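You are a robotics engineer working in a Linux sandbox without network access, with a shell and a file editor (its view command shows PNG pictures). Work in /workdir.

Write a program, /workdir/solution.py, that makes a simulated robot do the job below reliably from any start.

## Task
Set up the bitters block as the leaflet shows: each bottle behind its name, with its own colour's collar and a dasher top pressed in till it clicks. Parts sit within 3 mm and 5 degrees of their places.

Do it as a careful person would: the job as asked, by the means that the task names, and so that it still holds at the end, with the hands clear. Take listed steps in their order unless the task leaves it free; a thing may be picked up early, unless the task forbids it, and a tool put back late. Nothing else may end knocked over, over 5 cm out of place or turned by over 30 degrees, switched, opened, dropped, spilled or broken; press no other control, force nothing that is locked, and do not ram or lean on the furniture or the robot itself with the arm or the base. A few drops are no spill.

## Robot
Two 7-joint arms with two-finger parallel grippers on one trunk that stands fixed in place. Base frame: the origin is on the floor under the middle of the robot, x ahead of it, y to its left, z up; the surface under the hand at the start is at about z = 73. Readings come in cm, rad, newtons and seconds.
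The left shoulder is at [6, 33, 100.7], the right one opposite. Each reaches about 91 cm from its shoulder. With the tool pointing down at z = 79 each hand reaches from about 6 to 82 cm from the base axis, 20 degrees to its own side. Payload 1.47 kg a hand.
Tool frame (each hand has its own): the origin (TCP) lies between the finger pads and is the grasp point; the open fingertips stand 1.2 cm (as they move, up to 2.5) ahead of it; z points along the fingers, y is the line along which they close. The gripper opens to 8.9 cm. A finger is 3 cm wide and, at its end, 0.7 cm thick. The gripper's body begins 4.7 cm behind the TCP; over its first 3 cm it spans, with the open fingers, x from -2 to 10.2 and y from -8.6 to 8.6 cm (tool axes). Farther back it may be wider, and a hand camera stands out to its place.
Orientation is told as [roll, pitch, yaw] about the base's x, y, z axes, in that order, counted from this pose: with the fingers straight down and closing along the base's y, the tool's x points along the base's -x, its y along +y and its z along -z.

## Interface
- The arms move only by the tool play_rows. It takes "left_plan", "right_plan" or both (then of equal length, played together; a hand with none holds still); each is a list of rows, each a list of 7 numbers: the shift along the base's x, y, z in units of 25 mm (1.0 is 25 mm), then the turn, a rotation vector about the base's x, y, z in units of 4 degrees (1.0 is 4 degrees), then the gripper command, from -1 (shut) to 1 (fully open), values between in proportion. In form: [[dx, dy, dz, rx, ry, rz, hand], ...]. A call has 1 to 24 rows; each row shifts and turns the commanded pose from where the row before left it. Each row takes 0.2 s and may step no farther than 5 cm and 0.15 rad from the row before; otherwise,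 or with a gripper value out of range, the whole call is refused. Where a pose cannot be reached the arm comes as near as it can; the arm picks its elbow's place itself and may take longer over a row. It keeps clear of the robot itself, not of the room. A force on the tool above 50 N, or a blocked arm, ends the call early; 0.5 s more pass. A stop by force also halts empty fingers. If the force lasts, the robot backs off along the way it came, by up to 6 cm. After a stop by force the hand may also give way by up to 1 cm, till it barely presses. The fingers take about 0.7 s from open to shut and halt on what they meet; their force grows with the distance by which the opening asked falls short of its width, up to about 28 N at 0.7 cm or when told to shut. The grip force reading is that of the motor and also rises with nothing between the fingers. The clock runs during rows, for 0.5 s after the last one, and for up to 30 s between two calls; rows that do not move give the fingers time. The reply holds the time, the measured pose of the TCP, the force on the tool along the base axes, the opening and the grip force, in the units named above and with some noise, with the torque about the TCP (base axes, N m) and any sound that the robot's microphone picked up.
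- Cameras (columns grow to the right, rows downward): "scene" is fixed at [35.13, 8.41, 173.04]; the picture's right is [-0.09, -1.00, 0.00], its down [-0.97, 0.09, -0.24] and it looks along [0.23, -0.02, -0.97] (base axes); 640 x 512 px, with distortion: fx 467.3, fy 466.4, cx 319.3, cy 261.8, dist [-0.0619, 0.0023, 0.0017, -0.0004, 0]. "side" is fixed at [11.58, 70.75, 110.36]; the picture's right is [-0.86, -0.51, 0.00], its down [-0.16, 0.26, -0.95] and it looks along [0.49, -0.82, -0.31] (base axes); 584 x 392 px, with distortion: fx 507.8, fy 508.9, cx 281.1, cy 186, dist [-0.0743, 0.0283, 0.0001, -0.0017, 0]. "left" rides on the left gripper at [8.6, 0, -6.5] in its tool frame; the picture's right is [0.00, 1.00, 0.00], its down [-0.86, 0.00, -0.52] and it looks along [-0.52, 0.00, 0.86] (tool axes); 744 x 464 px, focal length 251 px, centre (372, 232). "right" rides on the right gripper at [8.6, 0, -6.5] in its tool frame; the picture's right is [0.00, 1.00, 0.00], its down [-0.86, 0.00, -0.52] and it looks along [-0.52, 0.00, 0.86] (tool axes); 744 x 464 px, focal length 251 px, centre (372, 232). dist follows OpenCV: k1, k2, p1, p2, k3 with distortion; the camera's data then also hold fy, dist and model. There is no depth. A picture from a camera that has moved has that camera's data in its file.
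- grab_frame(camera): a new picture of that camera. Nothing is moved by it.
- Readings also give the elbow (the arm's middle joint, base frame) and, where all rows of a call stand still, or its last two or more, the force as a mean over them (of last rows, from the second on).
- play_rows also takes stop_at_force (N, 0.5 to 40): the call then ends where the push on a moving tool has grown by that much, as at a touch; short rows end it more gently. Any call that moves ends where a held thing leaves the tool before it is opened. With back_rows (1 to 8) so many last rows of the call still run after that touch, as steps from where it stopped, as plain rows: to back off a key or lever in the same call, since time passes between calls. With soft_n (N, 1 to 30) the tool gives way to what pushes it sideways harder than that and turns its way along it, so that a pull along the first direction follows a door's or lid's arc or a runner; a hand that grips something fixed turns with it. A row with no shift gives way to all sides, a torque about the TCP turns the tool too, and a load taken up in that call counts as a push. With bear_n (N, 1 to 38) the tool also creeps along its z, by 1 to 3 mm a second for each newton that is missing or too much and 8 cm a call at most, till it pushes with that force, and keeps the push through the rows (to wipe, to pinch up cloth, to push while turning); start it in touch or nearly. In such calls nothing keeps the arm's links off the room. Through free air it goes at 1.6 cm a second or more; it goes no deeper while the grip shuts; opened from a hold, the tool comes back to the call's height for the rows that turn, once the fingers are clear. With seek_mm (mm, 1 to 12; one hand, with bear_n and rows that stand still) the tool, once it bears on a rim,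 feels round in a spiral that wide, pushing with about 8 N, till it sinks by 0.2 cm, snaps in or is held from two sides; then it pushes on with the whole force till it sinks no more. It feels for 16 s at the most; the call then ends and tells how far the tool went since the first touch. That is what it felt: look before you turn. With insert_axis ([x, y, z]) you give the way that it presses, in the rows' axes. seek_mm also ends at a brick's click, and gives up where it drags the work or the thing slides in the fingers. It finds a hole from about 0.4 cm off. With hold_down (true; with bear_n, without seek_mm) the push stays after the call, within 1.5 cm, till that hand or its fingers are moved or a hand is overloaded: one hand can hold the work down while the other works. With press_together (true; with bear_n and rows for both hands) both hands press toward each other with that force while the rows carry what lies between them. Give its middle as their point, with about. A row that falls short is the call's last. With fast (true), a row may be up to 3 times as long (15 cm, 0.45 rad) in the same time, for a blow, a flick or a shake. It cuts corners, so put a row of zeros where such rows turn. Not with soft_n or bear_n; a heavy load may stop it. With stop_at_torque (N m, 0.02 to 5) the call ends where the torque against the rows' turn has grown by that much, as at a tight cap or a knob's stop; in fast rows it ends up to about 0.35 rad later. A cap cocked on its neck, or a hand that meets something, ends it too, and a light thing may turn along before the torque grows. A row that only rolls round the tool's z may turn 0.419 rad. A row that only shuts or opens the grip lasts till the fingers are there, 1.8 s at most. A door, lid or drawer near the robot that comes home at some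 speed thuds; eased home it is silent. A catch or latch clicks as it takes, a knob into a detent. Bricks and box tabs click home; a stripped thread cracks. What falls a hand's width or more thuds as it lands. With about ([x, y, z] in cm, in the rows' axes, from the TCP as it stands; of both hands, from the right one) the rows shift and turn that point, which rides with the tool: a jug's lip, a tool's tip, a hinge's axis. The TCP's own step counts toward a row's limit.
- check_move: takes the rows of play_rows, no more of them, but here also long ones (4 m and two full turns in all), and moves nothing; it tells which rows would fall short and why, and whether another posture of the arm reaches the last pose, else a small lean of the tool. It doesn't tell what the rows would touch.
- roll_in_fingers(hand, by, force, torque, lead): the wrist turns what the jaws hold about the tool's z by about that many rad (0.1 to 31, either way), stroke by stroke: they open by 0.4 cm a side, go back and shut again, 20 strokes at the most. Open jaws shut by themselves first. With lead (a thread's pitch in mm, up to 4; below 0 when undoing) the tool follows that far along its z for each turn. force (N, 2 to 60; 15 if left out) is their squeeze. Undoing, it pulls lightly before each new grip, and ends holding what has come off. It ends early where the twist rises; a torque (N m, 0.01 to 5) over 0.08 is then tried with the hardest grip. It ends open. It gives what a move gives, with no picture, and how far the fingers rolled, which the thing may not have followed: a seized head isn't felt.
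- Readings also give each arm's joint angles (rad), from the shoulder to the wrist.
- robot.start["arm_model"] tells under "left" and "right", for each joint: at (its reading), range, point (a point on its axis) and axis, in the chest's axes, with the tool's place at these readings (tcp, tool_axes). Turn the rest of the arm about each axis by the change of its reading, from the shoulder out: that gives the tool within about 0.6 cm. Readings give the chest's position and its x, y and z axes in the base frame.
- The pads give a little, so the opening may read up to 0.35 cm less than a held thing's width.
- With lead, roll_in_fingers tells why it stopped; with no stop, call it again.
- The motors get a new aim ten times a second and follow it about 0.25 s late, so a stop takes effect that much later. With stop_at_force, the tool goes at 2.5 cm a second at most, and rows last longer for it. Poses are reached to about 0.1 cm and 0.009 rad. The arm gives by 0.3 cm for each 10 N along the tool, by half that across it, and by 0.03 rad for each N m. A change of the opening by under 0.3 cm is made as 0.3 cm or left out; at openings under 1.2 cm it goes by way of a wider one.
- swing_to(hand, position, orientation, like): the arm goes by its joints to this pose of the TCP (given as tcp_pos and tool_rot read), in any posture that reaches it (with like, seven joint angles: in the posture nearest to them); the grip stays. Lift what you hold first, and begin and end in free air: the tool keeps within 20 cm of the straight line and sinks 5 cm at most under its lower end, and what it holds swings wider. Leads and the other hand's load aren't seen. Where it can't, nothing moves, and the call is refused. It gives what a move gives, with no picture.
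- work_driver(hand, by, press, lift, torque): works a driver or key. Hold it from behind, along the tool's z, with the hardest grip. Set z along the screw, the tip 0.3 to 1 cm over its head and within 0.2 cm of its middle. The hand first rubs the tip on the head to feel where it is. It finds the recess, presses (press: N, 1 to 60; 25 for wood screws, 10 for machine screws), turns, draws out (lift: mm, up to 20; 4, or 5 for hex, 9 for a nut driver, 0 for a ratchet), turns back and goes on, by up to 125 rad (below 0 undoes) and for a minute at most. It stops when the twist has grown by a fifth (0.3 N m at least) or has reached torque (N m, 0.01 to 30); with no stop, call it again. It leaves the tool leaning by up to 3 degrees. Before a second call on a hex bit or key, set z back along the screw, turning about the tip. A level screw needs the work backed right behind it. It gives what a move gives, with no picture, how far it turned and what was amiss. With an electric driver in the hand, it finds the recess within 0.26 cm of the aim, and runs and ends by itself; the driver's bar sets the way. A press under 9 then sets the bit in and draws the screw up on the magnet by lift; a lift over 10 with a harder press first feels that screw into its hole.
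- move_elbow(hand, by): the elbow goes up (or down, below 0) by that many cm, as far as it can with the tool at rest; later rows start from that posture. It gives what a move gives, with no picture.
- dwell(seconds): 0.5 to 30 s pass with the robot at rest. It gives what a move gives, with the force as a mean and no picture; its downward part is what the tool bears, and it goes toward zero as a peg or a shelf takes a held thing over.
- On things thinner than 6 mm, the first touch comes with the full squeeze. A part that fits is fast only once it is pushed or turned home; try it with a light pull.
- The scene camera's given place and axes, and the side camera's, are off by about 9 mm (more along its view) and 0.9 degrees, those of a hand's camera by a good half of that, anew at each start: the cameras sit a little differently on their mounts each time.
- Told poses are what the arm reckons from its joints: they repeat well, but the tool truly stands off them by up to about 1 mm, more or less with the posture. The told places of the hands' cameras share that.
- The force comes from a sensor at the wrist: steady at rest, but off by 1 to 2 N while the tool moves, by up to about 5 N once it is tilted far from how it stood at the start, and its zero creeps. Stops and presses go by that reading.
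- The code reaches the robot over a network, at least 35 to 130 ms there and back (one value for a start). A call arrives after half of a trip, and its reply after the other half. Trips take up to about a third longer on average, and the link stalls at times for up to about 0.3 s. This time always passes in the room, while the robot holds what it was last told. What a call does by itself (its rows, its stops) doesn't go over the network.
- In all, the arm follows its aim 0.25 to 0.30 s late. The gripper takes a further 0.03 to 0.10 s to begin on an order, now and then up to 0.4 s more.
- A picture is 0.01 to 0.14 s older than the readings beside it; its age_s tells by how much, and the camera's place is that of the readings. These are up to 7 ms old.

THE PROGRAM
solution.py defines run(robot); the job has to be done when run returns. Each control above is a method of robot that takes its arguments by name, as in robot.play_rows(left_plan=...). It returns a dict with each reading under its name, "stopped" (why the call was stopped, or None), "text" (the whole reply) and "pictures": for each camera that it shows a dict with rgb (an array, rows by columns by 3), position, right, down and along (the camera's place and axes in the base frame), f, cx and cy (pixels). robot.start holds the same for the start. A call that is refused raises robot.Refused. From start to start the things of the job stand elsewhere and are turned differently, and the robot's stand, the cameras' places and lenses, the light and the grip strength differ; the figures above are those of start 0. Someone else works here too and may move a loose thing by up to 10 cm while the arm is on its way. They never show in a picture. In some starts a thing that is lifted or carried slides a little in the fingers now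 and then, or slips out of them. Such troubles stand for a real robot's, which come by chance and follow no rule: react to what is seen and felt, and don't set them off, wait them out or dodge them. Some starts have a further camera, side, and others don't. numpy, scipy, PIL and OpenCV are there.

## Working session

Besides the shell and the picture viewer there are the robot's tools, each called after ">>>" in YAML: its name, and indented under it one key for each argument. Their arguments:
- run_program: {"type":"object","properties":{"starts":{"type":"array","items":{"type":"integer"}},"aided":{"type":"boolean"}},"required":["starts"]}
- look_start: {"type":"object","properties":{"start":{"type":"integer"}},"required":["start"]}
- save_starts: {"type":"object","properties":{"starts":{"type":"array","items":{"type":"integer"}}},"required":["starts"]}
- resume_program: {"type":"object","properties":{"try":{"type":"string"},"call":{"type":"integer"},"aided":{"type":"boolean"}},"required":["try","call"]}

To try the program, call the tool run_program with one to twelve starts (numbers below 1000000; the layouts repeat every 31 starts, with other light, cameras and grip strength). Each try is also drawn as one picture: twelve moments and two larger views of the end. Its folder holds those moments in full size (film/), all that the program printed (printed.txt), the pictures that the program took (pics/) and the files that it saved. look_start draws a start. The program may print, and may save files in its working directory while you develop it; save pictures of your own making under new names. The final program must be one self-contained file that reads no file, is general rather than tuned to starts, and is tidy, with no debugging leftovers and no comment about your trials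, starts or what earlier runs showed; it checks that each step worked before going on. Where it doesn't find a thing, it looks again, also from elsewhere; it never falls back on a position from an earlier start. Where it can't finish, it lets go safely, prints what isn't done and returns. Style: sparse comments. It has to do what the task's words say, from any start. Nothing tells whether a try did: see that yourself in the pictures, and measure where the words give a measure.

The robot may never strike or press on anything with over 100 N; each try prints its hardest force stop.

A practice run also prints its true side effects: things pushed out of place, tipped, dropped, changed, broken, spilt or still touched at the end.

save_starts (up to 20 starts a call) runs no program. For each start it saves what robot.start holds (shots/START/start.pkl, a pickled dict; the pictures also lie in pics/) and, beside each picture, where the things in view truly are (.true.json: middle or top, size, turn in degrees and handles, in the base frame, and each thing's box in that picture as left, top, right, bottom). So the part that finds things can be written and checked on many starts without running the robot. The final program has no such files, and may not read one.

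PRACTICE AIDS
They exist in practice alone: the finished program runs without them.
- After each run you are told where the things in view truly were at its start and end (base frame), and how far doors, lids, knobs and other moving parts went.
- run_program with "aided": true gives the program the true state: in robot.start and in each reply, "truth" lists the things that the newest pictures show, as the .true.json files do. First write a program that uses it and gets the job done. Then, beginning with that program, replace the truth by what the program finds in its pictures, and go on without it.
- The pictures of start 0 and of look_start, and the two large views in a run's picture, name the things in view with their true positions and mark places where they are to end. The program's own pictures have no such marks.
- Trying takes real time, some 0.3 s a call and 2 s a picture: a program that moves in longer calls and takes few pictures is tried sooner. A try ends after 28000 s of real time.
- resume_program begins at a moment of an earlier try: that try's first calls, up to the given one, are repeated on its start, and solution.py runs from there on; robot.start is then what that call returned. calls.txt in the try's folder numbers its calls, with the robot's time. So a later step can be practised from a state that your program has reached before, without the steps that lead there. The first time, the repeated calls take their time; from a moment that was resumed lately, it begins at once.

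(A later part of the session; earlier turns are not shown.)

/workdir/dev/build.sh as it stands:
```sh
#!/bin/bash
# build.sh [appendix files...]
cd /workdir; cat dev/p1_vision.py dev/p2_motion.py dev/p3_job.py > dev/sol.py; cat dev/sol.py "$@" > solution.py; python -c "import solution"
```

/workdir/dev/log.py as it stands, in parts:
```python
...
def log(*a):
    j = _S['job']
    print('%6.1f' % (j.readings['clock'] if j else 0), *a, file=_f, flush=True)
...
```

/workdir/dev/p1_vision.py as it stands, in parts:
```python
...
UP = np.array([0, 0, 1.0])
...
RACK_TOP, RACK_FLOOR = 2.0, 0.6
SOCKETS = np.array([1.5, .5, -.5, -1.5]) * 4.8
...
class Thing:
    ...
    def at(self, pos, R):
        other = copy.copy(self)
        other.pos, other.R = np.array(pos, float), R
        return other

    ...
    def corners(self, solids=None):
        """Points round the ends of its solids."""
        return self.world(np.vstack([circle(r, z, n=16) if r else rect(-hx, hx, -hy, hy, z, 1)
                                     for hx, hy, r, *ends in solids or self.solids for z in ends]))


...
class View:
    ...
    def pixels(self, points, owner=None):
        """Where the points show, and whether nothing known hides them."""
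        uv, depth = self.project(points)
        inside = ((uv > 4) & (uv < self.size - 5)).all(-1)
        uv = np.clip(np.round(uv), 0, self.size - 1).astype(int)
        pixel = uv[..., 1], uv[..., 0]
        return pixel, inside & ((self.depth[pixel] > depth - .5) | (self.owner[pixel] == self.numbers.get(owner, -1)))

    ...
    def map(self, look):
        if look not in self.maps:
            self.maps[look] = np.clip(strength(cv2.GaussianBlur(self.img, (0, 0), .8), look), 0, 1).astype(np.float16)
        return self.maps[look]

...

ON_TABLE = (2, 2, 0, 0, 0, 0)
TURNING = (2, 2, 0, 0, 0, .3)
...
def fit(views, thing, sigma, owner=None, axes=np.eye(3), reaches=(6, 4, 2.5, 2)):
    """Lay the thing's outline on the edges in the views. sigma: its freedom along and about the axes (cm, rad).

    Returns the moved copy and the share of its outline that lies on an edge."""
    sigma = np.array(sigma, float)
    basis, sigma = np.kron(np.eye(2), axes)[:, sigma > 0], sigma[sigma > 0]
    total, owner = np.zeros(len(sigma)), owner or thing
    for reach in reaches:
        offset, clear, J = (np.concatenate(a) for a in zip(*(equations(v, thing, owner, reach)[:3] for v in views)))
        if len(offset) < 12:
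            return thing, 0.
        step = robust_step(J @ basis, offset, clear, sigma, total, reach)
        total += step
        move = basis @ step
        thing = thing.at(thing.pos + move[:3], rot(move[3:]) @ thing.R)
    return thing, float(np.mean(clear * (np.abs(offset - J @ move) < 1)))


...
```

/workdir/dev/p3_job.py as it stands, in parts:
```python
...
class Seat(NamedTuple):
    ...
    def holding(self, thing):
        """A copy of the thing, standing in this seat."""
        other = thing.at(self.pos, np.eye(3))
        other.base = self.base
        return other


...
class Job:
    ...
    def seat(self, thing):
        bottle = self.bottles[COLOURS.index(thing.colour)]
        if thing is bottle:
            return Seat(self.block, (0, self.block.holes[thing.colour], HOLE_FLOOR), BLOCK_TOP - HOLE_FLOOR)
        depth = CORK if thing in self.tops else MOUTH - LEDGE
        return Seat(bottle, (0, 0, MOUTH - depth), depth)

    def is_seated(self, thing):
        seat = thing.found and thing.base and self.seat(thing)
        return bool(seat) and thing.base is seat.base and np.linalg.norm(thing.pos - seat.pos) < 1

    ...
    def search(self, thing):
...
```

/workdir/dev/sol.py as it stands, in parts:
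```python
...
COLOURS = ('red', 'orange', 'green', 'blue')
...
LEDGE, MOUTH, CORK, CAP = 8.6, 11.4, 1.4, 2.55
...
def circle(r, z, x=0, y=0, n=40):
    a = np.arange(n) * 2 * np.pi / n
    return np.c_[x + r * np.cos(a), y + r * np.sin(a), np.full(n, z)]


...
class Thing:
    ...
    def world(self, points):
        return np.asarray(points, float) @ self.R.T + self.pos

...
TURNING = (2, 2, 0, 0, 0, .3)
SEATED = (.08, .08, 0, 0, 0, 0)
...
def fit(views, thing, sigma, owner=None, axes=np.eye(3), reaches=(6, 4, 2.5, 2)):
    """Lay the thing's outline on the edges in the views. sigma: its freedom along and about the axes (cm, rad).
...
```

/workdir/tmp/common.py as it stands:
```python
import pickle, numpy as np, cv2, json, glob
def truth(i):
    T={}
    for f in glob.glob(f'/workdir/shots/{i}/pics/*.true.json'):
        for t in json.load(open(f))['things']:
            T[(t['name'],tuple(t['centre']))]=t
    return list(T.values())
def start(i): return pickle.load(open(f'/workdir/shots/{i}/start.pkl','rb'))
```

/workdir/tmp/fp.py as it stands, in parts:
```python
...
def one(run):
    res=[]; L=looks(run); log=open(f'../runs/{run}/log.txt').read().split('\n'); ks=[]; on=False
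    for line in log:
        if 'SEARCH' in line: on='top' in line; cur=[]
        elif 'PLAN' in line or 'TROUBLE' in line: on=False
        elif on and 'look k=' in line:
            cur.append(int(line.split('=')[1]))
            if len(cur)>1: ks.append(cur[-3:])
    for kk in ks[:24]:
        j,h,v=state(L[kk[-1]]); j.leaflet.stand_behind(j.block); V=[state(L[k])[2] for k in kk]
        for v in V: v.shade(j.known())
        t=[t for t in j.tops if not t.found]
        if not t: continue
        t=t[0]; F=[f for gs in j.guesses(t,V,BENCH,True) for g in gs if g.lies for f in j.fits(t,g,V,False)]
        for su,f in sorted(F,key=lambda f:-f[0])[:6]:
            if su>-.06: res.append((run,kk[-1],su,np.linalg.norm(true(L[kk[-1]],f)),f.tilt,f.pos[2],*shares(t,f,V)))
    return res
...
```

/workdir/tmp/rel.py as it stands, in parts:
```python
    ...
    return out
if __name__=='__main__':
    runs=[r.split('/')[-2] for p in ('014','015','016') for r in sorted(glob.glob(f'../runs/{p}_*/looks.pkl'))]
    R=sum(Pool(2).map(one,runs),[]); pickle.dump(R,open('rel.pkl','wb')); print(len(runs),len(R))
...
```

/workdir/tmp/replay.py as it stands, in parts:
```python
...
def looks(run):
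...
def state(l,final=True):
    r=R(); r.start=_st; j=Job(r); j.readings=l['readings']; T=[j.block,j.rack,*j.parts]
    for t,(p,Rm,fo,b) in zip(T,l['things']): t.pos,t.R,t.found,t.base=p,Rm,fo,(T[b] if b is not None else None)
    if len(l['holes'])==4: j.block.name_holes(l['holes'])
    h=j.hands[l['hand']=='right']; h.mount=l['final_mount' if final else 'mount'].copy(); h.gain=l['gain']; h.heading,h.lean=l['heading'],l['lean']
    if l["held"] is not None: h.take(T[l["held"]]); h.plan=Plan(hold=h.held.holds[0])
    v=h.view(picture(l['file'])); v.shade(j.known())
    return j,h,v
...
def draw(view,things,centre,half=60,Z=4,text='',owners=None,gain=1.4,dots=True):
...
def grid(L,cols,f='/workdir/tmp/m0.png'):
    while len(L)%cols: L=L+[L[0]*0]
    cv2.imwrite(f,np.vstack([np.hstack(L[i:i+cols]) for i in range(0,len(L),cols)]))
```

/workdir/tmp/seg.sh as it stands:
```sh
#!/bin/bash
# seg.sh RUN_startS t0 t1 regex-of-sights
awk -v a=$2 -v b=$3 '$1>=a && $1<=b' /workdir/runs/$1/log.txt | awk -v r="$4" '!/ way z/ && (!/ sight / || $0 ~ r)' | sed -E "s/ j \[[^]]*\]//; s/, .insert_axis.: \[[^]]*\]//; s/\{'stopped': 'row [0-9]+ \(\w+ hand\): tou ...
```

```bash
cd /workdir/tmp && cat > miss.py <<'E'
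import glob,re,sys,collections
D=collections.defaultdict(list); N=collections.Counter()
for p in sys.argv[1:]:
  for f in sorted(glob.glob(f'/workdir/runs/{p}_*/log.txt')):
    kind=None; cur=None
    for line in open(f):
        m=re.search(r'PLAN \w+ (\w+) to',line)
        if m: kind=m.group(1)
        if 'in hand' in line: cur=[]; D[kind].append(cur)
        m=re.search(r'lowered (-?[\d.]+)',line)
        if m and cur is not None: cur.append(float(m.group(1)))
for k,v in D.items():
    v=[x for x in v if x]; print(k,len(v),'misses',sum(len(x)>1 for x in v))
    print('  ',' '.join('>'.join('%.2f'%g for g in x) for x in sorted(v) if len(x)>1))
    import numpy as np; print('   clean',np.percentile([x[0] for x in v if len(x)==1],[0,2,10,50,90,98,100]).round(2))
E
python miss.py 014 015 016 017 018
```

```text
bottle 133 misses 51
   1.58>1.65>-0.79 2.00>1.96>-0.31 2.02>-0.14 2.04>-0.15 2.05>-0.12 2.05>-0.09 2.07>-0.02 2.08>-0.08 2.10>-0.09 2.11>-0.15 2.13>-0.09 2.13>-0.04 2.13>-0.03 2.13>-0.02 2.13>0.11 2.14>-0.06 2.15>-0.23 2.15>-0.03 2.16>-0.04 2.17>0.02 2.18>-0.06 2.18>-0.04 2.18>-0.00 2.19>0.03 2.21>2.18>2.15 2.22>-0.07 2.23>-0.04 2.23>-0.02 2.23>0.02 2.23>0.05 2.24>-0.01 2.24>0.04 2.24>0.05 2.24>0.05 2.25>0.07 2.27>0.08 2.27>0.10 2.28>0.04 2.30>0.12 2.31>0.02 2.31>0.06 2.31>0.15 2.36>0.22 2.37>0.18 2.39>0.17 2.40>0.10 2.43>2.34>0.23 2.54>2.52>0.18 2.57>0.37 2.60>0.40 3.85>3.84>3.59
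   clean [-0.57 -0.28 -0.11  0.    0.12  0.38  0.42]
collar 130 misses 9
   2.67>2.62>1.97 2.68>-0.08 2.72>-0.00 2.73>2.67>-0.08 2.75>2.34>-0.08 2.81>2.74>2.71 2.82>2.78>2.76 3.07>3.08>3.08 3.52>3.48>2.22
   clean [-0.36 -0.28 -0.13  0.    0.11  0.19  0.78]
top 135 misses 15
   0.89>0.88>-0.46 1.10>1.06>1.02 1.12>-0.22 1.13>1.14>1.13 1.23>1.22>1.21 1.25>1.26>1.25 1.25>1.28>1.27 1.27>1.27>1.23 1.33>1.33>1.32 1.34>1.28>0.64 1.40>1.41>0.16 1.41>1.43>0.16 1.46>1.34>0.55 1.53>1.41>0.72 1.61>1.58>0.76
   clean [-0.23 -0.11  0.03  0.15  0.36  0.45  0.69]
```

```bash
cd /workdir && for s in 101 107 109; do echo "== $s"; grep -B7 "picked False" runs/018_start$s/log.txt | grep -E "sight|picked|look" | cut -c1-120; done; echo; tmp/seg.sh 018_start101 335 400 "orange" | grep -v "play" | head -40
```

```text
== 101
 329.1  sight rack 0.70 [ 49.1  -16.21  73.  ] None q ([1.0], 1)  (0.0s)
 329.1  sight orange top 0.36 [ 50.13 -14.11  73.6 ] rack q ([0.66, 0.65], 2)  (0.0s)
 330.9   look k=49
 330.9  sight rack 0.70 [ 49.08 -16.22  73.  ] None q ([1.0], 1)  (0.0s)
 330.9  sight orange top 0.19 [ 50.18 -15.03  72.82] rack q ([0.61, 0.43], 2)  (0.0s)
 332.7  picked False  (10.8s)
== 107
 216.2  sight orange collar 0.70 [52.01 30.99 73.  ] None q ([1.0, 1.0], 2)  (0.0s)
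 216.2  sight blue collar 0.61 [49.79 21.98 73.  ] None q ([0.96, 0.91], 2)  (0.0s)
 218.0   look k=31
 218.0  sight orange collar 0.28 [55.71 33.95 73.  ] None q ([0.86, 0.81, 0.0, 0.0], 7)  (0.1s)
 218.0  sight orange collar 0.51 [55.71 33.95 73.  ] None q ([0.84, 0.81], 2)  (0.0s)
 219.9  picked False  (17.3s)
 226.0   look k=32
 226.0  sight orange collar 0.46 [57.91 35.92 73.  ] None q ([0.99, 0.99, 0.14, 0.13], 11)  (0.1s)
 226.0  sight orange collar 0.70 [57.91 35.92 73.  ] None q ([1.0, 1.0], 2)  (0.0s)
 226.0  sight green collar 0.52 [55.43 16.07 73.  ] None q ([0.82, 0.8], 2)  (0.0s)
 226.0  sight blue collar 0.59 [49.74 21.9  73.  ] None q ([0.91, 0.89], 2)  (0.0s)
 226.0  picked False  (7.9s)
== 109
 221.9  sight orange collar 0.65 [50.19 15.99 73.  ] None q ([0.95, 0.95], 2)  (0.0s)
 221.9  sight green collar 0.65 [52.68  3.58 73.  ] None q ([0.96, 0.95], 2)  (0.0s)
 223.7   look k=31
 223.7  sight orange collar 0.24 [51.44 21.46 73.32] None q ([0.89, 0.75, 0.0, 0.0], 7)  (0.1s)
 223.7  sight orange collar 0.59 [51.44 21.46 73.32] None q ([0.9, 0.89], 2)  (0.0s)
 225.5  picked False  (12.3s)
 228.1   look k=32
 228.1  sight orange collar 0.37 [52.17 25.49 73.  ] None q ([0.98, 0.9, 0.0, 0.0], 7)  (0.1s)
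 228.1  sight orange collar 0.60 [52.17 25.49 73.  ] None q ([0.98, 0.9], 2)  (0.0s)
 228.1  picked False  (3.2s)

 335.4 look k=50
 335.4 sight orange top 0.38 [ 50.06 -14.96 72.82] rack q ([0.68, 0.67], 2) 
 337.2 look k=51
 337.2 sight orange top 0.24 [ 49.94 -15.22 72.82] rack q ([0.54, 0.52], 2) 
 342.8 picked True [-1.62 0.11 4.69]
 348.7 look k=52
 348.7 in hand [-1.58 0.11 4.58] axis [ 0.34 -0.07 -0.94] q ([0.69, 0.67, 0.66, 0.53], 15) 
 348.7 sight orange bottle 0.30 [70.27 -2.18 74.4 ] block q ([0.55], 1) 
 353.2 lowered 0.58 [-0.01 -0.02 0.58] heading 30 lean 20
 355.3 look k=53
 355.3 sight orange bottle 0.42 [70.43 -2.18 74.4 ] block q ([0.67], 1) 
 355.3 sight orange top -0.02 [70.67 -2.15 84.4 ] orange bottle q ([0.38], 1) 
 355.3 TROUBLE attempt the orange top is no longer where it was
 355.3 SEARCH orange top
 358.1 look k=54
 361.7 look k=55
 361.7 sight orange top 0.25 [ 55.3 -18.73 73.51] None q ([0.67, 0.63, 0.55, 0.52], 23) 
 361.7 PLAN orange top to orange bottle tilt 0: 1.3 right w 2.48 heading -31 slant 47
 368.1 look k=56
 368.1 sight orange top 0.26 [ 55.24 -18.63 73.51] None q ([0.56, 0.45], 2) 
 368.1 sight orange top 0.26 [ 55.24 -18.63 73.51] None q ([0.56, 0.43], 2) 
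 370.1 look k=57
 370.1 sight orange top 0.18 [ 55.15 -18.61 73.51] None q ([0.52, 0.48], 2) 
 370.1 sight orange top 0.21 [ 55.21 -18.52 73.51] None q ([0.56, 0.51], 2) 
 376.9 picked True [-2.61 0.01 3.61]
 385.5 look k=58
 385.5 in hand [-2.7 0.01 3.69] axis [ 0.73 -0.01 -0.68] q ([0.65, 0.64, 0.64, 0.62], 15) 
 385.5 sight orange bottle 0.19 [70.26 -2.07 74.4 ] block q ([0.44], 1) 
 389.8 lowered 1.10 [0.04 0.04 1.1 ] heading 75 lean 47
 393.4 lowered 1.06 [0.09 0.1 1.06] heading 75 lean 48
```

```bash
cd /workdir && grep -B4 -A12 -m1 "TROUBLE" runs/018_start107/log.txt | grep -v -E " play " | cut -c1-130; echo; grep -E "sight blue top|SEARCH|TROUBLE|PLAN blue top|lowered" runs/018_start111/log.txt | cut -c1-130
```

```text
 422.6   look k=62
 422.6  sight block 0.70 [67.02  4.82 73.  ] None q ([1.0], 1)  (0.0s)
 422.6  sight green bottle 0.53 [67.81  1.23 74.4 ] block q ([0.78], 1)  (0.0s)
 422.6  sight green top -0.03 [67.85  1.25 84.4 ] green bottle q ([0.37], 1)  (0.0s)
 422.6 TROUBLE press the green top is no longer where it was
 422.6 TROUBLE attempt the green top is no longer where it was
 422.6 SEARCH green top
 425.7   look k=63
 425.7  sight block 0.70 [67.02  4.81 73.  ] None q ([1.0], 1)  (0.0s)
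 429.5   look k=64
 429.5  sight green top -0.07 [66.22 -5.9  77.  ] None q ([0.46, 0.33, 0.31, 0.28], 36)  (1.5s)
 435.1   #249 swin r 0  [68.84  2.31 93.59] F [ 0.6 -1.2  0. ] w 8.89 j [ 0.6  0.7 -0.   1.2 -0.3  1.   1. ] 
 436.5   look k=65
 436.5  sight green top -0.07 [64.54  0.63 77.  ] None q ([0.49, 0.31, 0.3, 0.29], 32)  (2.4s)

  27.8  sight blue top -0.21 [54.62 -5.47 73.6 ] rack q ([0.22, 0.17], 2)  (0.1s)
  65.5  sight blue top -0.15 [55.13 -4.7  73.6 ] rack q ([0.23, 0.21], 2)  (0.8s)
  65.5 SEARCH blue top
  77.2  sight blue top 0.09 [ 86.9  -22.88  74.25] None q ([0.55, 0.52, 0.51, 0.5], 60)  (7.0s)
  84.0  sight blue top 0.17 [57.32 -3.48 73.51] None q ([0.55, 0.54, 0.52, 0.46], 24)  (3.3s)
 106.4  lowered 2.08 [-0.08 -0.07  2.08] heading 45 lean 26 (3.5s)
 109.9  lowered -0.08 [-0.01  0.01 -0.08] heading 45 lean 26 (3.6s)
 134.9  lowered 2.31 [0.05 0.04 2.31] heading -30 lean 20 (4.7s)
 138.3  lowered 0.06 [0.04 0.08 0.06] heading -30 lean 20 (2.5s)
 163.6  lowered -0.05 [-0.02 -0.03 -0.05] heading -30 lean 20 (7.2s)
 188.2  lowered 0.01 [-0.01  0.05  0.01] heading 15 lean 20 (8.3s)
 194.3  sight blue top 0.24 [57.36 -3.47 73.51] None q ([0.59, 0.54], 2)  (0.0s)
 196.0  sight blue top 0.39 [57.39 -3.4  73.51] None q ([0.69, 0.61], 2)  (0.0s)
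 210.6  lowered 0.02 [0.06 0.06 0.02] heading 45 lean 26 (8.3s)
 242.2  lowered -0.09 [-0.01 -0.07 -0.09] heading -15 lean 20 (6.8s)
 251.4  sight blue top 0.34 [57.33 -3.3  73.51] None q ([0.64, 0.59], 2)  (0.0s)
 253.1  sight blue top 0.33 [57.37 -3.28 73.51] None q ([0.63, 0.59], 2)  (0.0s)
 267.1  lowered -0.07 [ 0.06 -0.02 -0.07] heading -30 lean 20 (9.5s)
 282.1  sight blue top 0.25 [57.3  -3.58 73.51] None q ([0.55, 0.55], 2)  (0.0s)
 283.8  sight blue top 0.30 [57.37 -3.45 73.51] None q ([0.65, 0.6], 2)  (0.0s)
 299.8  lowered 0.02 [0.   0.02 0.02] heading 15 lean 20 (8.3s)
 312.3  sight blue top 0.27 [57.35 -3.33 73.31] None q ([0.69, 0.54], 2)  (0.0s)
 313.8  sight blue top 0.28 [57.27 -3.26 73.51] None q ([0.61, 0.58], 2)  (0.0s)
 330.1  lowered 0.17 [ 0.02 -0.05  0.17] heading -15 lean 20 (7.7s)
 372.1  lowered 0.02 [0.01 0.01 0.02] heading -30 lean 20 (9.5s)
 417.5  lowered -0.06 [-0.01 -0.03 -0.06] heading -30 lean 20 (7.0s)
 435.8 PLAN blue top to blue bottle tilt 0: inf None w None heading 0 slant 0 (0.1s)
 435.8 PLAN blue top to rack tilt 0: inf None w None heading 0 slant 0 (0.1s)
 435.8 PLAN blue top to None tilt 67: 6.2 right w 0.7 heading 117 slant 72 (0.7s)
 445.9  sight blue top 0.14 [57.28 -3.7  73.51] None q ([0.46, 0.44], 2)  (0.0s)
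 445.9  sight blue top 0.15 [57.3  -3.74 73.51] None q ([0.5, 0.45], 2)  (0.0s)
 447.8  sight blue top -0.02 [57.13 -3.73 73.51] None q ([0.51, 0.49, 0.47, 0.44], 39)  (0.7s)
 447.8 TROUBLE pick the blue top is no longer where it was
 447.8 TROUBLE attempt the blue top is no longer where it was
 450.2 SEARCH blue top
 459.1  sight blue top 0.09 [57.39 -3.45 73.51] None q ([0.57, 0.57, 0.54, 0.52], 59)  (2.4s)
 465.4  sight blue top 0.06 [57.39 -3.48 73.51] None q ([0.56, 0.56, 0.54, 0.48], 55)  (3.5s)
 473.0  sight blue top 0.09 [57.33 -3.51 73.51] None q ([0.57, 0.56, 0.54, 0.51], 63)  (4.2s)
 481.3  sight blue top 0.14 [57.34 -3.53 73.51] None q ([0.62, 0.57, 0.54, 0.52], 45)  (3.7s)
 481.3 PLAN blue top to blue bottle tilt 0: inf None w None heading 0 slant 0 (0.2s)
 481.3 PLAN blue top to rack tilt 0: inf None w None heading 0 slant 0 (0.3s)
 481.3 PLAN blue top to None tilt 67: 9.1 right w 0.7 heading -62 slant -77 (0.8s)
 488.9  sight blue top 0.31 [57.34 -3.44 73.51] None q ([0.7, 0.61], 2)  (0.0s)
 488.9  sight blue top 0.32 [57.35 -3.44 73.51] None q ([0.73, 0.62], 2)  (0.0s)
 490.8  sight blue top 0.11 [57.41 -3.39 73.51] None q ([0.46, 0.41], 2)  (0.0s)
 490.8  sight blue top 0.11 [57.42 -3.39 73.51] None q ([0.46, 0.41], 2)  (0.0s)
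 510.3  lowered 0.28 [-0.01 -0.01  0.28] heading 165 lean -10 (2.0s)
 513.2  sight blue top 0.38 [46.09  1.91 73.51] None q ([0.71, 0.68], 2)  (0.0s)
 513.2 PLAN blue top to blue bottle tilt 0: 1.5 right w 2.48 heading -16 slant 42 (0.9s)
 522.6  sight blue top 0.30 [46.03  2.02 73.51] None q ([0.6, 0.59], 2)  (0.0s)
 522.6  sight blue top 0.30 [46.02  1.99 73.51] None q ([0.6, 0.6], 2)  (0.0s)
 524.5  sight blue top 0.37 [45.83  2.04 73.51] None q ([0.76, 0.67], 2)  (0.0s)
 524.5  sight blue top 0.37 [45.82  2.03 73.51] None q ([0.76, 0.67], 2)  (0.0s)
 539.8  lowered 1.46 [ 0.1  -0.    1.46] heading 60 lean 42 (4.3s)
 543.4  lowered 1.34 [0.32 0.26 1.34] heading 60 lean 43 (5.3s)
 553.6  lowered 0.55 [0.67 0.67 0.55] heading 60 lean 43 (4.6s)
 555.8  sight blue top 0.36 [69.4  -7.77 84.4 ] blue bottle q ([0.76], 1)  (0.0s)
 555.8 SEARCH blue top
 563.4  sight blue top 0.17 [69.38 -7.78 84.4 ] blue bottle q ([0.65, 0.33, 0.27, 0.27], 9)  (0.2s)
 566.9  sight blue top 0.16 [69.31 -7.8  84.4 ] blue bottle q ([0.56], 1)  (0.0s)
 568.0  sight blue top 0.19 [69.32 -7.78 84.4 ] blue bottle q ([0.59], 1)  (0.0s)
```

```bash
cd /workdir && grep -E "sight green top|look k|pressed" runs/018_start107/log.txt | awk '$1>410 && $1<480' | cut -c1-110; cd tmp; cat > t2.py <<'E'
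from replay import *
ims=[]
L=looks('018_start107')
for k in (60,61,62):
    j,h,v=state(L[k]); t=j.tops[2]; g=j.seat(t).holding(t)
    f,q=fit([v],g,SEATED,t); ims.append(draw(v,[f],f.world([0,0,2.2]),60,3.3,f'107:{k} {q:.2f}',[t]))
L=looks('018_start111')
ks=[l['k'] for l in L if 445<l['readings']['clock']<449 or 490<l['readings']['clock']<491.5]
for k in ks:
    j,h,v=state(L[k]); t=j.tops[3]
    f,q=fit([v],t,TURNING,t); ims.append(draw(v,[f],f.world([0,0,2.2]),60,3.3,f'111:{k} {q:.2f}',[t]))
grid(ims,3)
E
python t2.py
```

```text
 412.6   look k=59
 419.6   look k=60
 419.6  sight green top 0.13 [67.78  1.19 84.4 ] green bottle q ([0.53], 1)  (0.0s)
 421.5   look k=61
 421.5  sight green top 0.17 [67.76  1.19 84.4 ] green bottle q ([0.57], 1)  (0.0s)
 422.6   look k=62
 422.6  sight green top -0.03 [67.85  1.25 84.4 ] green bottle q ([0.37], 1)  (0.0s)
 425.7   look k=63
 429.5   look k=64
 429.5  sight green top -0.07 [66.22 -5.9  77.  ] None q ([0.46, 0.33, 0.31, 0.28], 36)  (1.5s)
 436.5   look k=65
 436.5  sight green top -0.07 [64.54  0.63 77.  ] None q ([0.49, 0.31, 0.3, 0.29], 32)  (2.4s)
 444.2   look k=66
 444.2  sight green top -0.01 [67.8   1.23 84.4 ] green bottle q ([0.57, 0.37, 0.36, 0.27], 32)  (2.6s)
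 450.5   look k=67
 450.5  sight green top -0.03 [67.79  1.2  84.4 ] green bottle q ([0.55, 0.39, 0.36, 0.32], 38)  (2.9s)
 456.4   look k=68
 456.4  sight green top 0.05 [47.85 -9.08 74.7 ] None q ([0.53, 0.46, 0.43, 0.38], 60)  (3.4s)
 463.7   look k=69
 463.7  sight green top -0.01 [47.77 -9.07 74.7 ] None q ([0.41, 0.37, 0.33, 0.33], 58)  (3.2s)
 473.8   look k=70
 473.8  sight green top -0.07 [ 66.43 -38.25  73.51] None q ([0.55, 0.5, 0.42, 0.35], 64)  (3.4s)
```

View /workdir/tmp/m0.png

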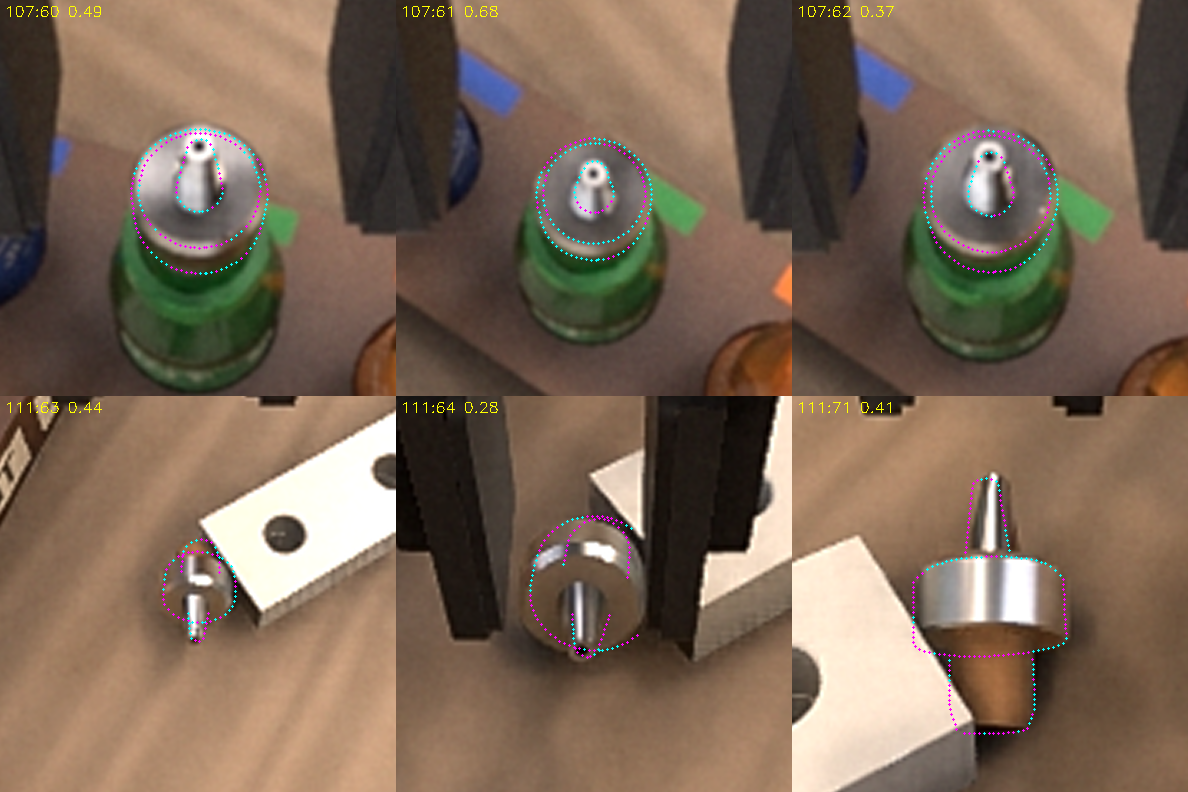

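```bash
cd /workdir && python - <<'E'
p='dev/p1_vision.py'; s=open(p).read()
s=s.replace("""    return thing, float(np.mean(clear * (np.abs(offset - J @ move) < 1)))
""","""    slack = np.maximum(SLACK * np.linalg.norm(J[:, :3], axis=1), 1)
    return thing, float(np.mean(clear * (np.abs(offset - J @ move) < slack)))
""")
s=s.replace("ON_TABLE = (2, 2, 0, 0, 0, 0)","SLACK = .07\nON_TABLE = (2, 2, 0, 0, 0, 0)")
open(p,'w').write(s)
E
dev/build.sh; cd tmp; cat > slack.py <<'E'
from replay import *
from multiprocessing import Pool
SL=(.0,.06,.08,.1)
def qs(v,g,sg,t):
    o=[]
    for s in SL: sol.SLACK=s; o.append(fit([v],g,sg,t)[1])
    return o
def one(run):
    out=[]; L=looks(run); log=open(f'../runs/{run}/log.txt').read()
    if 'no longer' in log and not any(s in run for s in ('107','111')): return out
    for l in L[10:]:
        j,h,v=state(l)
        for t in j.parts:
            if not j.seat(t).base.found or (t not in j.bottles and not j.is_seated(j.seat(t).base)): continue
            g=j.seat(t).holding(t); d=np.linalg.norm(g.world([0,0,t.middle])-v.pos)
            if d<24 and v.pixels(g.corners(),t)[1].mean()>.45 and t.found:
                if t in j.tops and not j.is_seated(j.collars[j.tops.index(t)]): continue
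                out.append((run,l['k'],type(t).__name__,'seat' if j.is_seated(t) else 'empty',d,*qs(v,g,SEATED,t)))
            if t.found and t is not h.held and not j.is_seated(t):
                d=np.linalg.norm(t.world([0,0,t.middle])-v.pos)
                if d<24 and v.pixels(t.corners(),t)[1].mean()>.7:
                    out.append((run,l['k'],type(t).__name__,'lying' if t.lies else 'loose',d,*qs(v,t,TURNING if t.lies else ON_TABLE,t)))
        for y in SOCKETS:
            g=j.tops[0].at(j.rack.world((0,y,RACK_FLOOR)),np.eye(3)); d=np.linalg.norm(g.pos+2*UP-v.pos)
            if all(np.linalg.norm(t.pos-g.pos)>4 and t.found for t in j.tops) and d<24 and v.pixels(g.corners(),None)[1].mean()>.7:
                out.append((run,l['k'],'Top','socket',d,*qs(v,g,ON_TABLE,None)))
    return out
if __name__=='__main__':
    runs=[r.split('/')[-2] for p in ('015','016','018') for r in sorted(glob.glob(f'../runs/{p}_*/looks.pkl'))]
    R=sum(Pool(2).map(one,runs),[]); pickle.dump(R,open('slack.pkl','wb'))
    for kind in ('Bottle','Collar','Top'):
        for st in ('seat','empty','loose','lying','socket'):
            for lo,hi in ((0,15),(15,24)):
                A=np.array([r[5:] for r in R if r[2]==kind and r[3]==st and lo<r[4]<hi])
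                if len(A)>3: print(kind,st,hi,len(A),*[np.percentile(A[:,i],[0,2,50] if st not in('empty','socket') else [50,98,100]) for i in range(4)])
E
time python slack.py
```

```text
Bottle seat 15 43 [0.   0.16 0.58] [0.   0.27 0.66] [0.   0.28 0.72] [0.   0.28 0.78]
Bottle seat 24 1771 [0.23 0.37 0.62] [0.23 0.38 0.63] [0.26 0.41 0.67] [0.3  0.47 0.73]
Bottle empty 15 19 [0.15 0.36 0.36] [0.18 0.38 0.38] [0.2  0.46 0.47] [0.22 0.55 0.55]
Bottle empty 24 430 [0.14 0.43 0.72] [0.15 0.44 0.72] [0.17 0.5  0.73] [0.2  0.57 0.77]
Bottle loose 15 31 [0.71 0.72 0.83] [0.71 0.72 0.84] [0.72 0.73 0.87] [0.73 0.74 0.9 ]
Bottle loose 24 397 [0.25 0.61 0.83] [0.25 0.62 0.83] [0.25 0.63 0.84] [0.25 0.64 0.86]
Collar seat 15 12 [0.22 0.27 0.72] [0.29 0.34 0.86] [0.29 0.35 0.86] [0.29 0.35 0.86]
Collar seat 24 1360 [0.14 0.5  0.85] [0.14 0.5  0.85] [0.14 0.51 0.87] [0.19 0.57 0.89]
Collar empty 15 6 [0.02 0.03 0.03] [0.03 0.03 0.03] [0.03 0.05 0.05] [0.03 0.07 0.08]
Collar empty 24 649 [0.08 0.26 0.32] [0.08 0.26 0.32] [0.1  0.28 0.35] [0.12 0.31 0.39]
Collar loose 15 7 [0.8  0.81 0.95] [0.81 0.82 0.96] [0.84 0.84 0.98] [0.85 0.86 0.99]
Collar loose 24 176 [0.   0.65 0.92] [0.   0.65 0.94] [0.   0.76 0.96] [0.   0.79 0.97]
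Top seat 24 639 [0.35 0.46 0.66] [0.36 0.47 0.67] [0.42 0.53 0.75] [0.5  0.65 0.83]
Top empty 15 123 [0.23 0.38 0.41] [0.26 0.41 0.44] [0.32 0.52 0.57] [0.38 0.63 0.65]
Top empty 24 798 [0.27 0.5  0.77] [0.29 0.51 0.78] [0.36 0.59 0.84] [0.42 0.69 0.88]
Top loose 15 18 [0.37 0.43 0.6 ] [0.5  0.53 0.65] [0.63 0.63 0.74] [0.69 0.7  0.81]
Top loose 24 272 [0.33 0.47 0.63] [0.33 0.48 0.65] [0.39 0.53 0.73] [0.44 0.61 0.79]
Top lying 15 4 [0.34 0.34 0.46] [0.35 0.35 0.47] [0.38 0.38 0.54] [0.4  0.41 0.59]
Top lying 24 12 [0.28 0.34 0.6 ] [0.28 0.35 0.63] [0.37 0.42 0.67] [0.4  0.44 0.69]
Top socket 15 16 [0.09 0.13 0.14] [0.1  0.2  0.21] [0.12 0.22 0.23] [0.12 0.22 0.24]
Top socket 24 105 [0.1  0.19 0.28] [0.1  0.2  0.28] [0.12 0.24 0.3 ] [0.13 0.28 0.33]
real	3m25.397s
user	5m53.020s
sys	0m2.376s
```

```bash
cd /workdir/tmp; cat > cue.py <<'E'
from replay import *
from multiprocessing import Pool
P=np.vstack([circle(.6,CAP,n=8),circle(.95,CAP,n=16)])
def one(run):
    out=[]; L=looks(run); log=open(f'../runs/{run}/log.txt').read(); sol.SLACK=.06
    if 'no longer' in log and not any(s in run for s in ('107','111')): return out
    for l in L[25:]:
        j,h,v=state(l)
        for t,c in zip(j.tops,j.collars):
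            if not j.is_seated(c) or not t.found: continue
            g=j.seat(t).holding(t); d=np.linalg.norm(g.world([0,0,t.middle])-v.pos)
            if d<32 and v.pixels(g.corners(),t)[1].mean()>.45 and not (t is h.held and np.linalg.norm(t.pos-g.pos)<3.5):
                f,q=fit([v],g,SEATED,t); px,seen=v.pixels(f.world(P),t)
                out.append((run,l['k'],t.colour,j.is_seated(t),d,q,(v.map(t.colour)[px]*seen).sum()/max(seen.sum(),1)))
    return out
if __name__=='__main__':
    runs=[r.split('/')[-2] for p in ('016','018') for r in sorted(glob.glob(f'../runs/{p}_*/looks.pkl'))]
    R=sum(Pool(2).map(one,runs),[]); pickle.dump(R,open('cue.pkl','wb'))
    for c in COLOURS:
        for st in (True,False):
            A=np.array([r[5:] for r in R if r[2]==c and r[3]==st],float); p=[0,2,10,50,90,98,100]
            print(c,st,len(A),'q',np.percentile(A[:,0],p),'col',np.percentile(A[:,1],p),'q-col/2',np.percentile(A[:,0]-A[:,1]/2,p))
E
time python cue.py
```

```text
red True 237 q [0.36 0.47 0.58 0.72 0.8  0.87 0.9 ] col [0. 0. 0. 0. 0. 0. 0.] q-col/2 [0.36 0.47 0.58 0.72 0.8  0.87 0.9 ]
red False 160 q [0.07 0.09 0.12 0.23 0.44 0.51 0.53] col [0.   0.   0.06 0.4  0.87 0.91 0.93] q-col/2 [-0.1  -0.08 -0.04  0.02  0.19  0.39  0.49]
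orange True 186 q [0.42 0.49 0.55 0.68 0.8  0.86 0.94] col [0. 0. 0. 0. 0. 0. 0.] q-col/2 [0.42 0.49 0.55 0.68 0.8  0.86 0.94]
orange False 211 q [0.11 0.16 0.2  0.31 0.45 0.51 0.74] col [0.   0.   0.14 0.4  0.76 0.85 0.88] q-col/2 [-0.12 -0.06 -0.01  0.1   0.29  0.45  0.53]
green True 146 q [0.38 0.5  0.55 0.67 0.77 0.86 0.9 ] col [0. 0. 0. 0. 0. 0. 0.] q-col/2 [0.38 0.5  0.55 0.67 0.77 0.86 0.9 ]
green False 243 q [0.14 0.18 0.21 0.32 0.44 0.49 0.57] col [0.   0.01 0.12 0.33 0.81 0.94 0.98] q-col/2 [-0.15 -0.08  0.    0.14  0.27  0.35  0.41]
blue True 66 q [0.44 0.46 0.5  0.65 0.73 0.75 0.82] col [0. 0. 0. 0. 0. 0. 0.] q-col/2 [0.44 0.46 0.5  0.65 0.73 0.75 0.82]
blue False 305 q [0.04 0.09 0.12 0.21 0.4  0.47 0.54] col [0.   0.   0.   0.17 0.41 0.63 0.65] q-col/2 [-0.04 -0.01  0.03  0.13  0.29  0.4   0.47]
real	0m42.558s
user	1m13.676s
sys	0m6.179s
```

```bash
cd /workdir/tmp; python -c "
import pickle,numpy as np
np.set_printoptions(precision=2,suppress=True,linewidth=200)
R=pickle.load(open('cue.pkl','rb'))
for lo,hi in ((0,15),(15,18),(18,22),(22,32)):
    for st in (True,False):
        A=np.array([r[5:] for r in R if r[3]==st and lo<r[4]<hi],float)
        if len(A): print(hi,st,len(A),np.percentile(A[:,0]-2*A[:,1],[0,2,10,50,90,98,100]), np.percentile(A[:,1],[0,2,10,50,100]))
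print(sorted([(round(r[5]-2*r[6],2),r[0],r[1],r[2],round(r[4])) for r in R if not r[3]])[-8:])
"
```

```text
15 False 97 [-1.33 -1.24 -0.91 -0.48 -0.17 -0.11  0.08] [0.09 0.17 0.21 0.36 0.88]
18 True 239 [0.38 0.46 0.53 0.64 0.75 0.8  0.9 ] [0. 0. 0. 0. 0.]
18 False 313 [-1.53 -1.48 -1.33 -0.6  -0.21  0.01  0.18] [0.06 0.14 0.24 0.45 0.98]
22 True 264 [0.36 0.49 0.57 0.68 0.78 0.86 0.89] [0. 0. 0. 0. 0.]
22 False 289 [-1.41 -0.82 -0.58 -0.27  0.07  0.27  0.44] [0.   0.01 0.09 0.25 0.92]
32 True 132 [0.51 0.59 0.65 0.75 0.84 0.9  0.94] [0. 0. 0. 0. 0.]
32 False 220 [-0.55 -0.48 -0.33  0.05  0.31  0.45  0.53] [0.   0.   0.   0.07 0.45]
[(np.float64(0.44), '018_start100', 49, 'blue', 24), (np.float64(0.44), '018_start108', 48, 'orange', 26), (np.float64(0.45), '016_start25', 48, 'blue', 23), (np.float64(0.45), '018_start108', 38, 'red', 29), (np.float64(0.46), '016_start22', 50, 'orange', 30), (np.float64(0.47), '018_start100', 52, 'blue', 24), (np.float64(0.47), '018_start106', 48, 'orange', 28), (np.float64(0.53), '018_start108', 42, 'orange', 24)]
```

```bash
cd /workdir/tmp && cat > al.py <<'E'
import glob,re,sys,numpy as np,collections
np.set_printoptions(precision=3,suppress=True)
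D=collections.defaultdict(list)
for p in ('015','016','017','018'):
  for f in sorted(glob.glob(f'/workdir/runs/{p}_*/log.txt')):
    P=None
    for line in open(f):
        m=re.search(r'PLAN \w+ (\w+) to',line)
        if m: kind=m.group(1)
        if 'in hand' in line: P=[]
        m=re.search(r'play [lr] (\d+) (\{.*?\})? \[(.*?)\]',line)
        if m and P is not None: P.append(np.array(m.group(3).split(),float))
        m=re.search(r'lowered (-?[\d.]+) \[(.*?)\]',line)
        if m and P is not None:
            e=np.array(m.group(2).split(),float)[:2]; goal=P[-1][:2]-e
            if kind!='bottle' and 2<=len(P)<=5: D[len(P)-2].append([np.linalg.norm(P[0][:2]-goal),np.linalg.norm(P[-2][:2]-goal),np.linalg.norm(e),np.linalg.norm(P[-1][:2]-P[-2][:2]),*(P[-1]-P[-2])[:2]])
            P=None
for k,v in sorted(D.items()): v=np.array(v); print(k,len(v),'rms first/last/touch/step',np.sqrt((v[:,:4]**2).mean(0)),'mean step',v[:,4:].mean(0),'p90',np.percentile(v[:,2],90))
E
python al.py
```

```text
0 163 rms first/last/touch/step [0.042 0.042 0.07  0.069] mean step [0.04  0.007] p90 0.1
1 60 rms first/last/touch/step [0.088 0.043 0.074 0.067] mean step [ 0.037 -0.003] p90 0.10774962035481306
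2 19 rms first/last/touch/step [0.092 0.046 0.081 0.07 ] mean step [0.044 0.007] p90 0.12107747902022399
3 23 rms first/last/touch/step [0.09  0.074 0.078 0.074] mean step [ 0.036 -0.015] p90 0.10249611803229468
```

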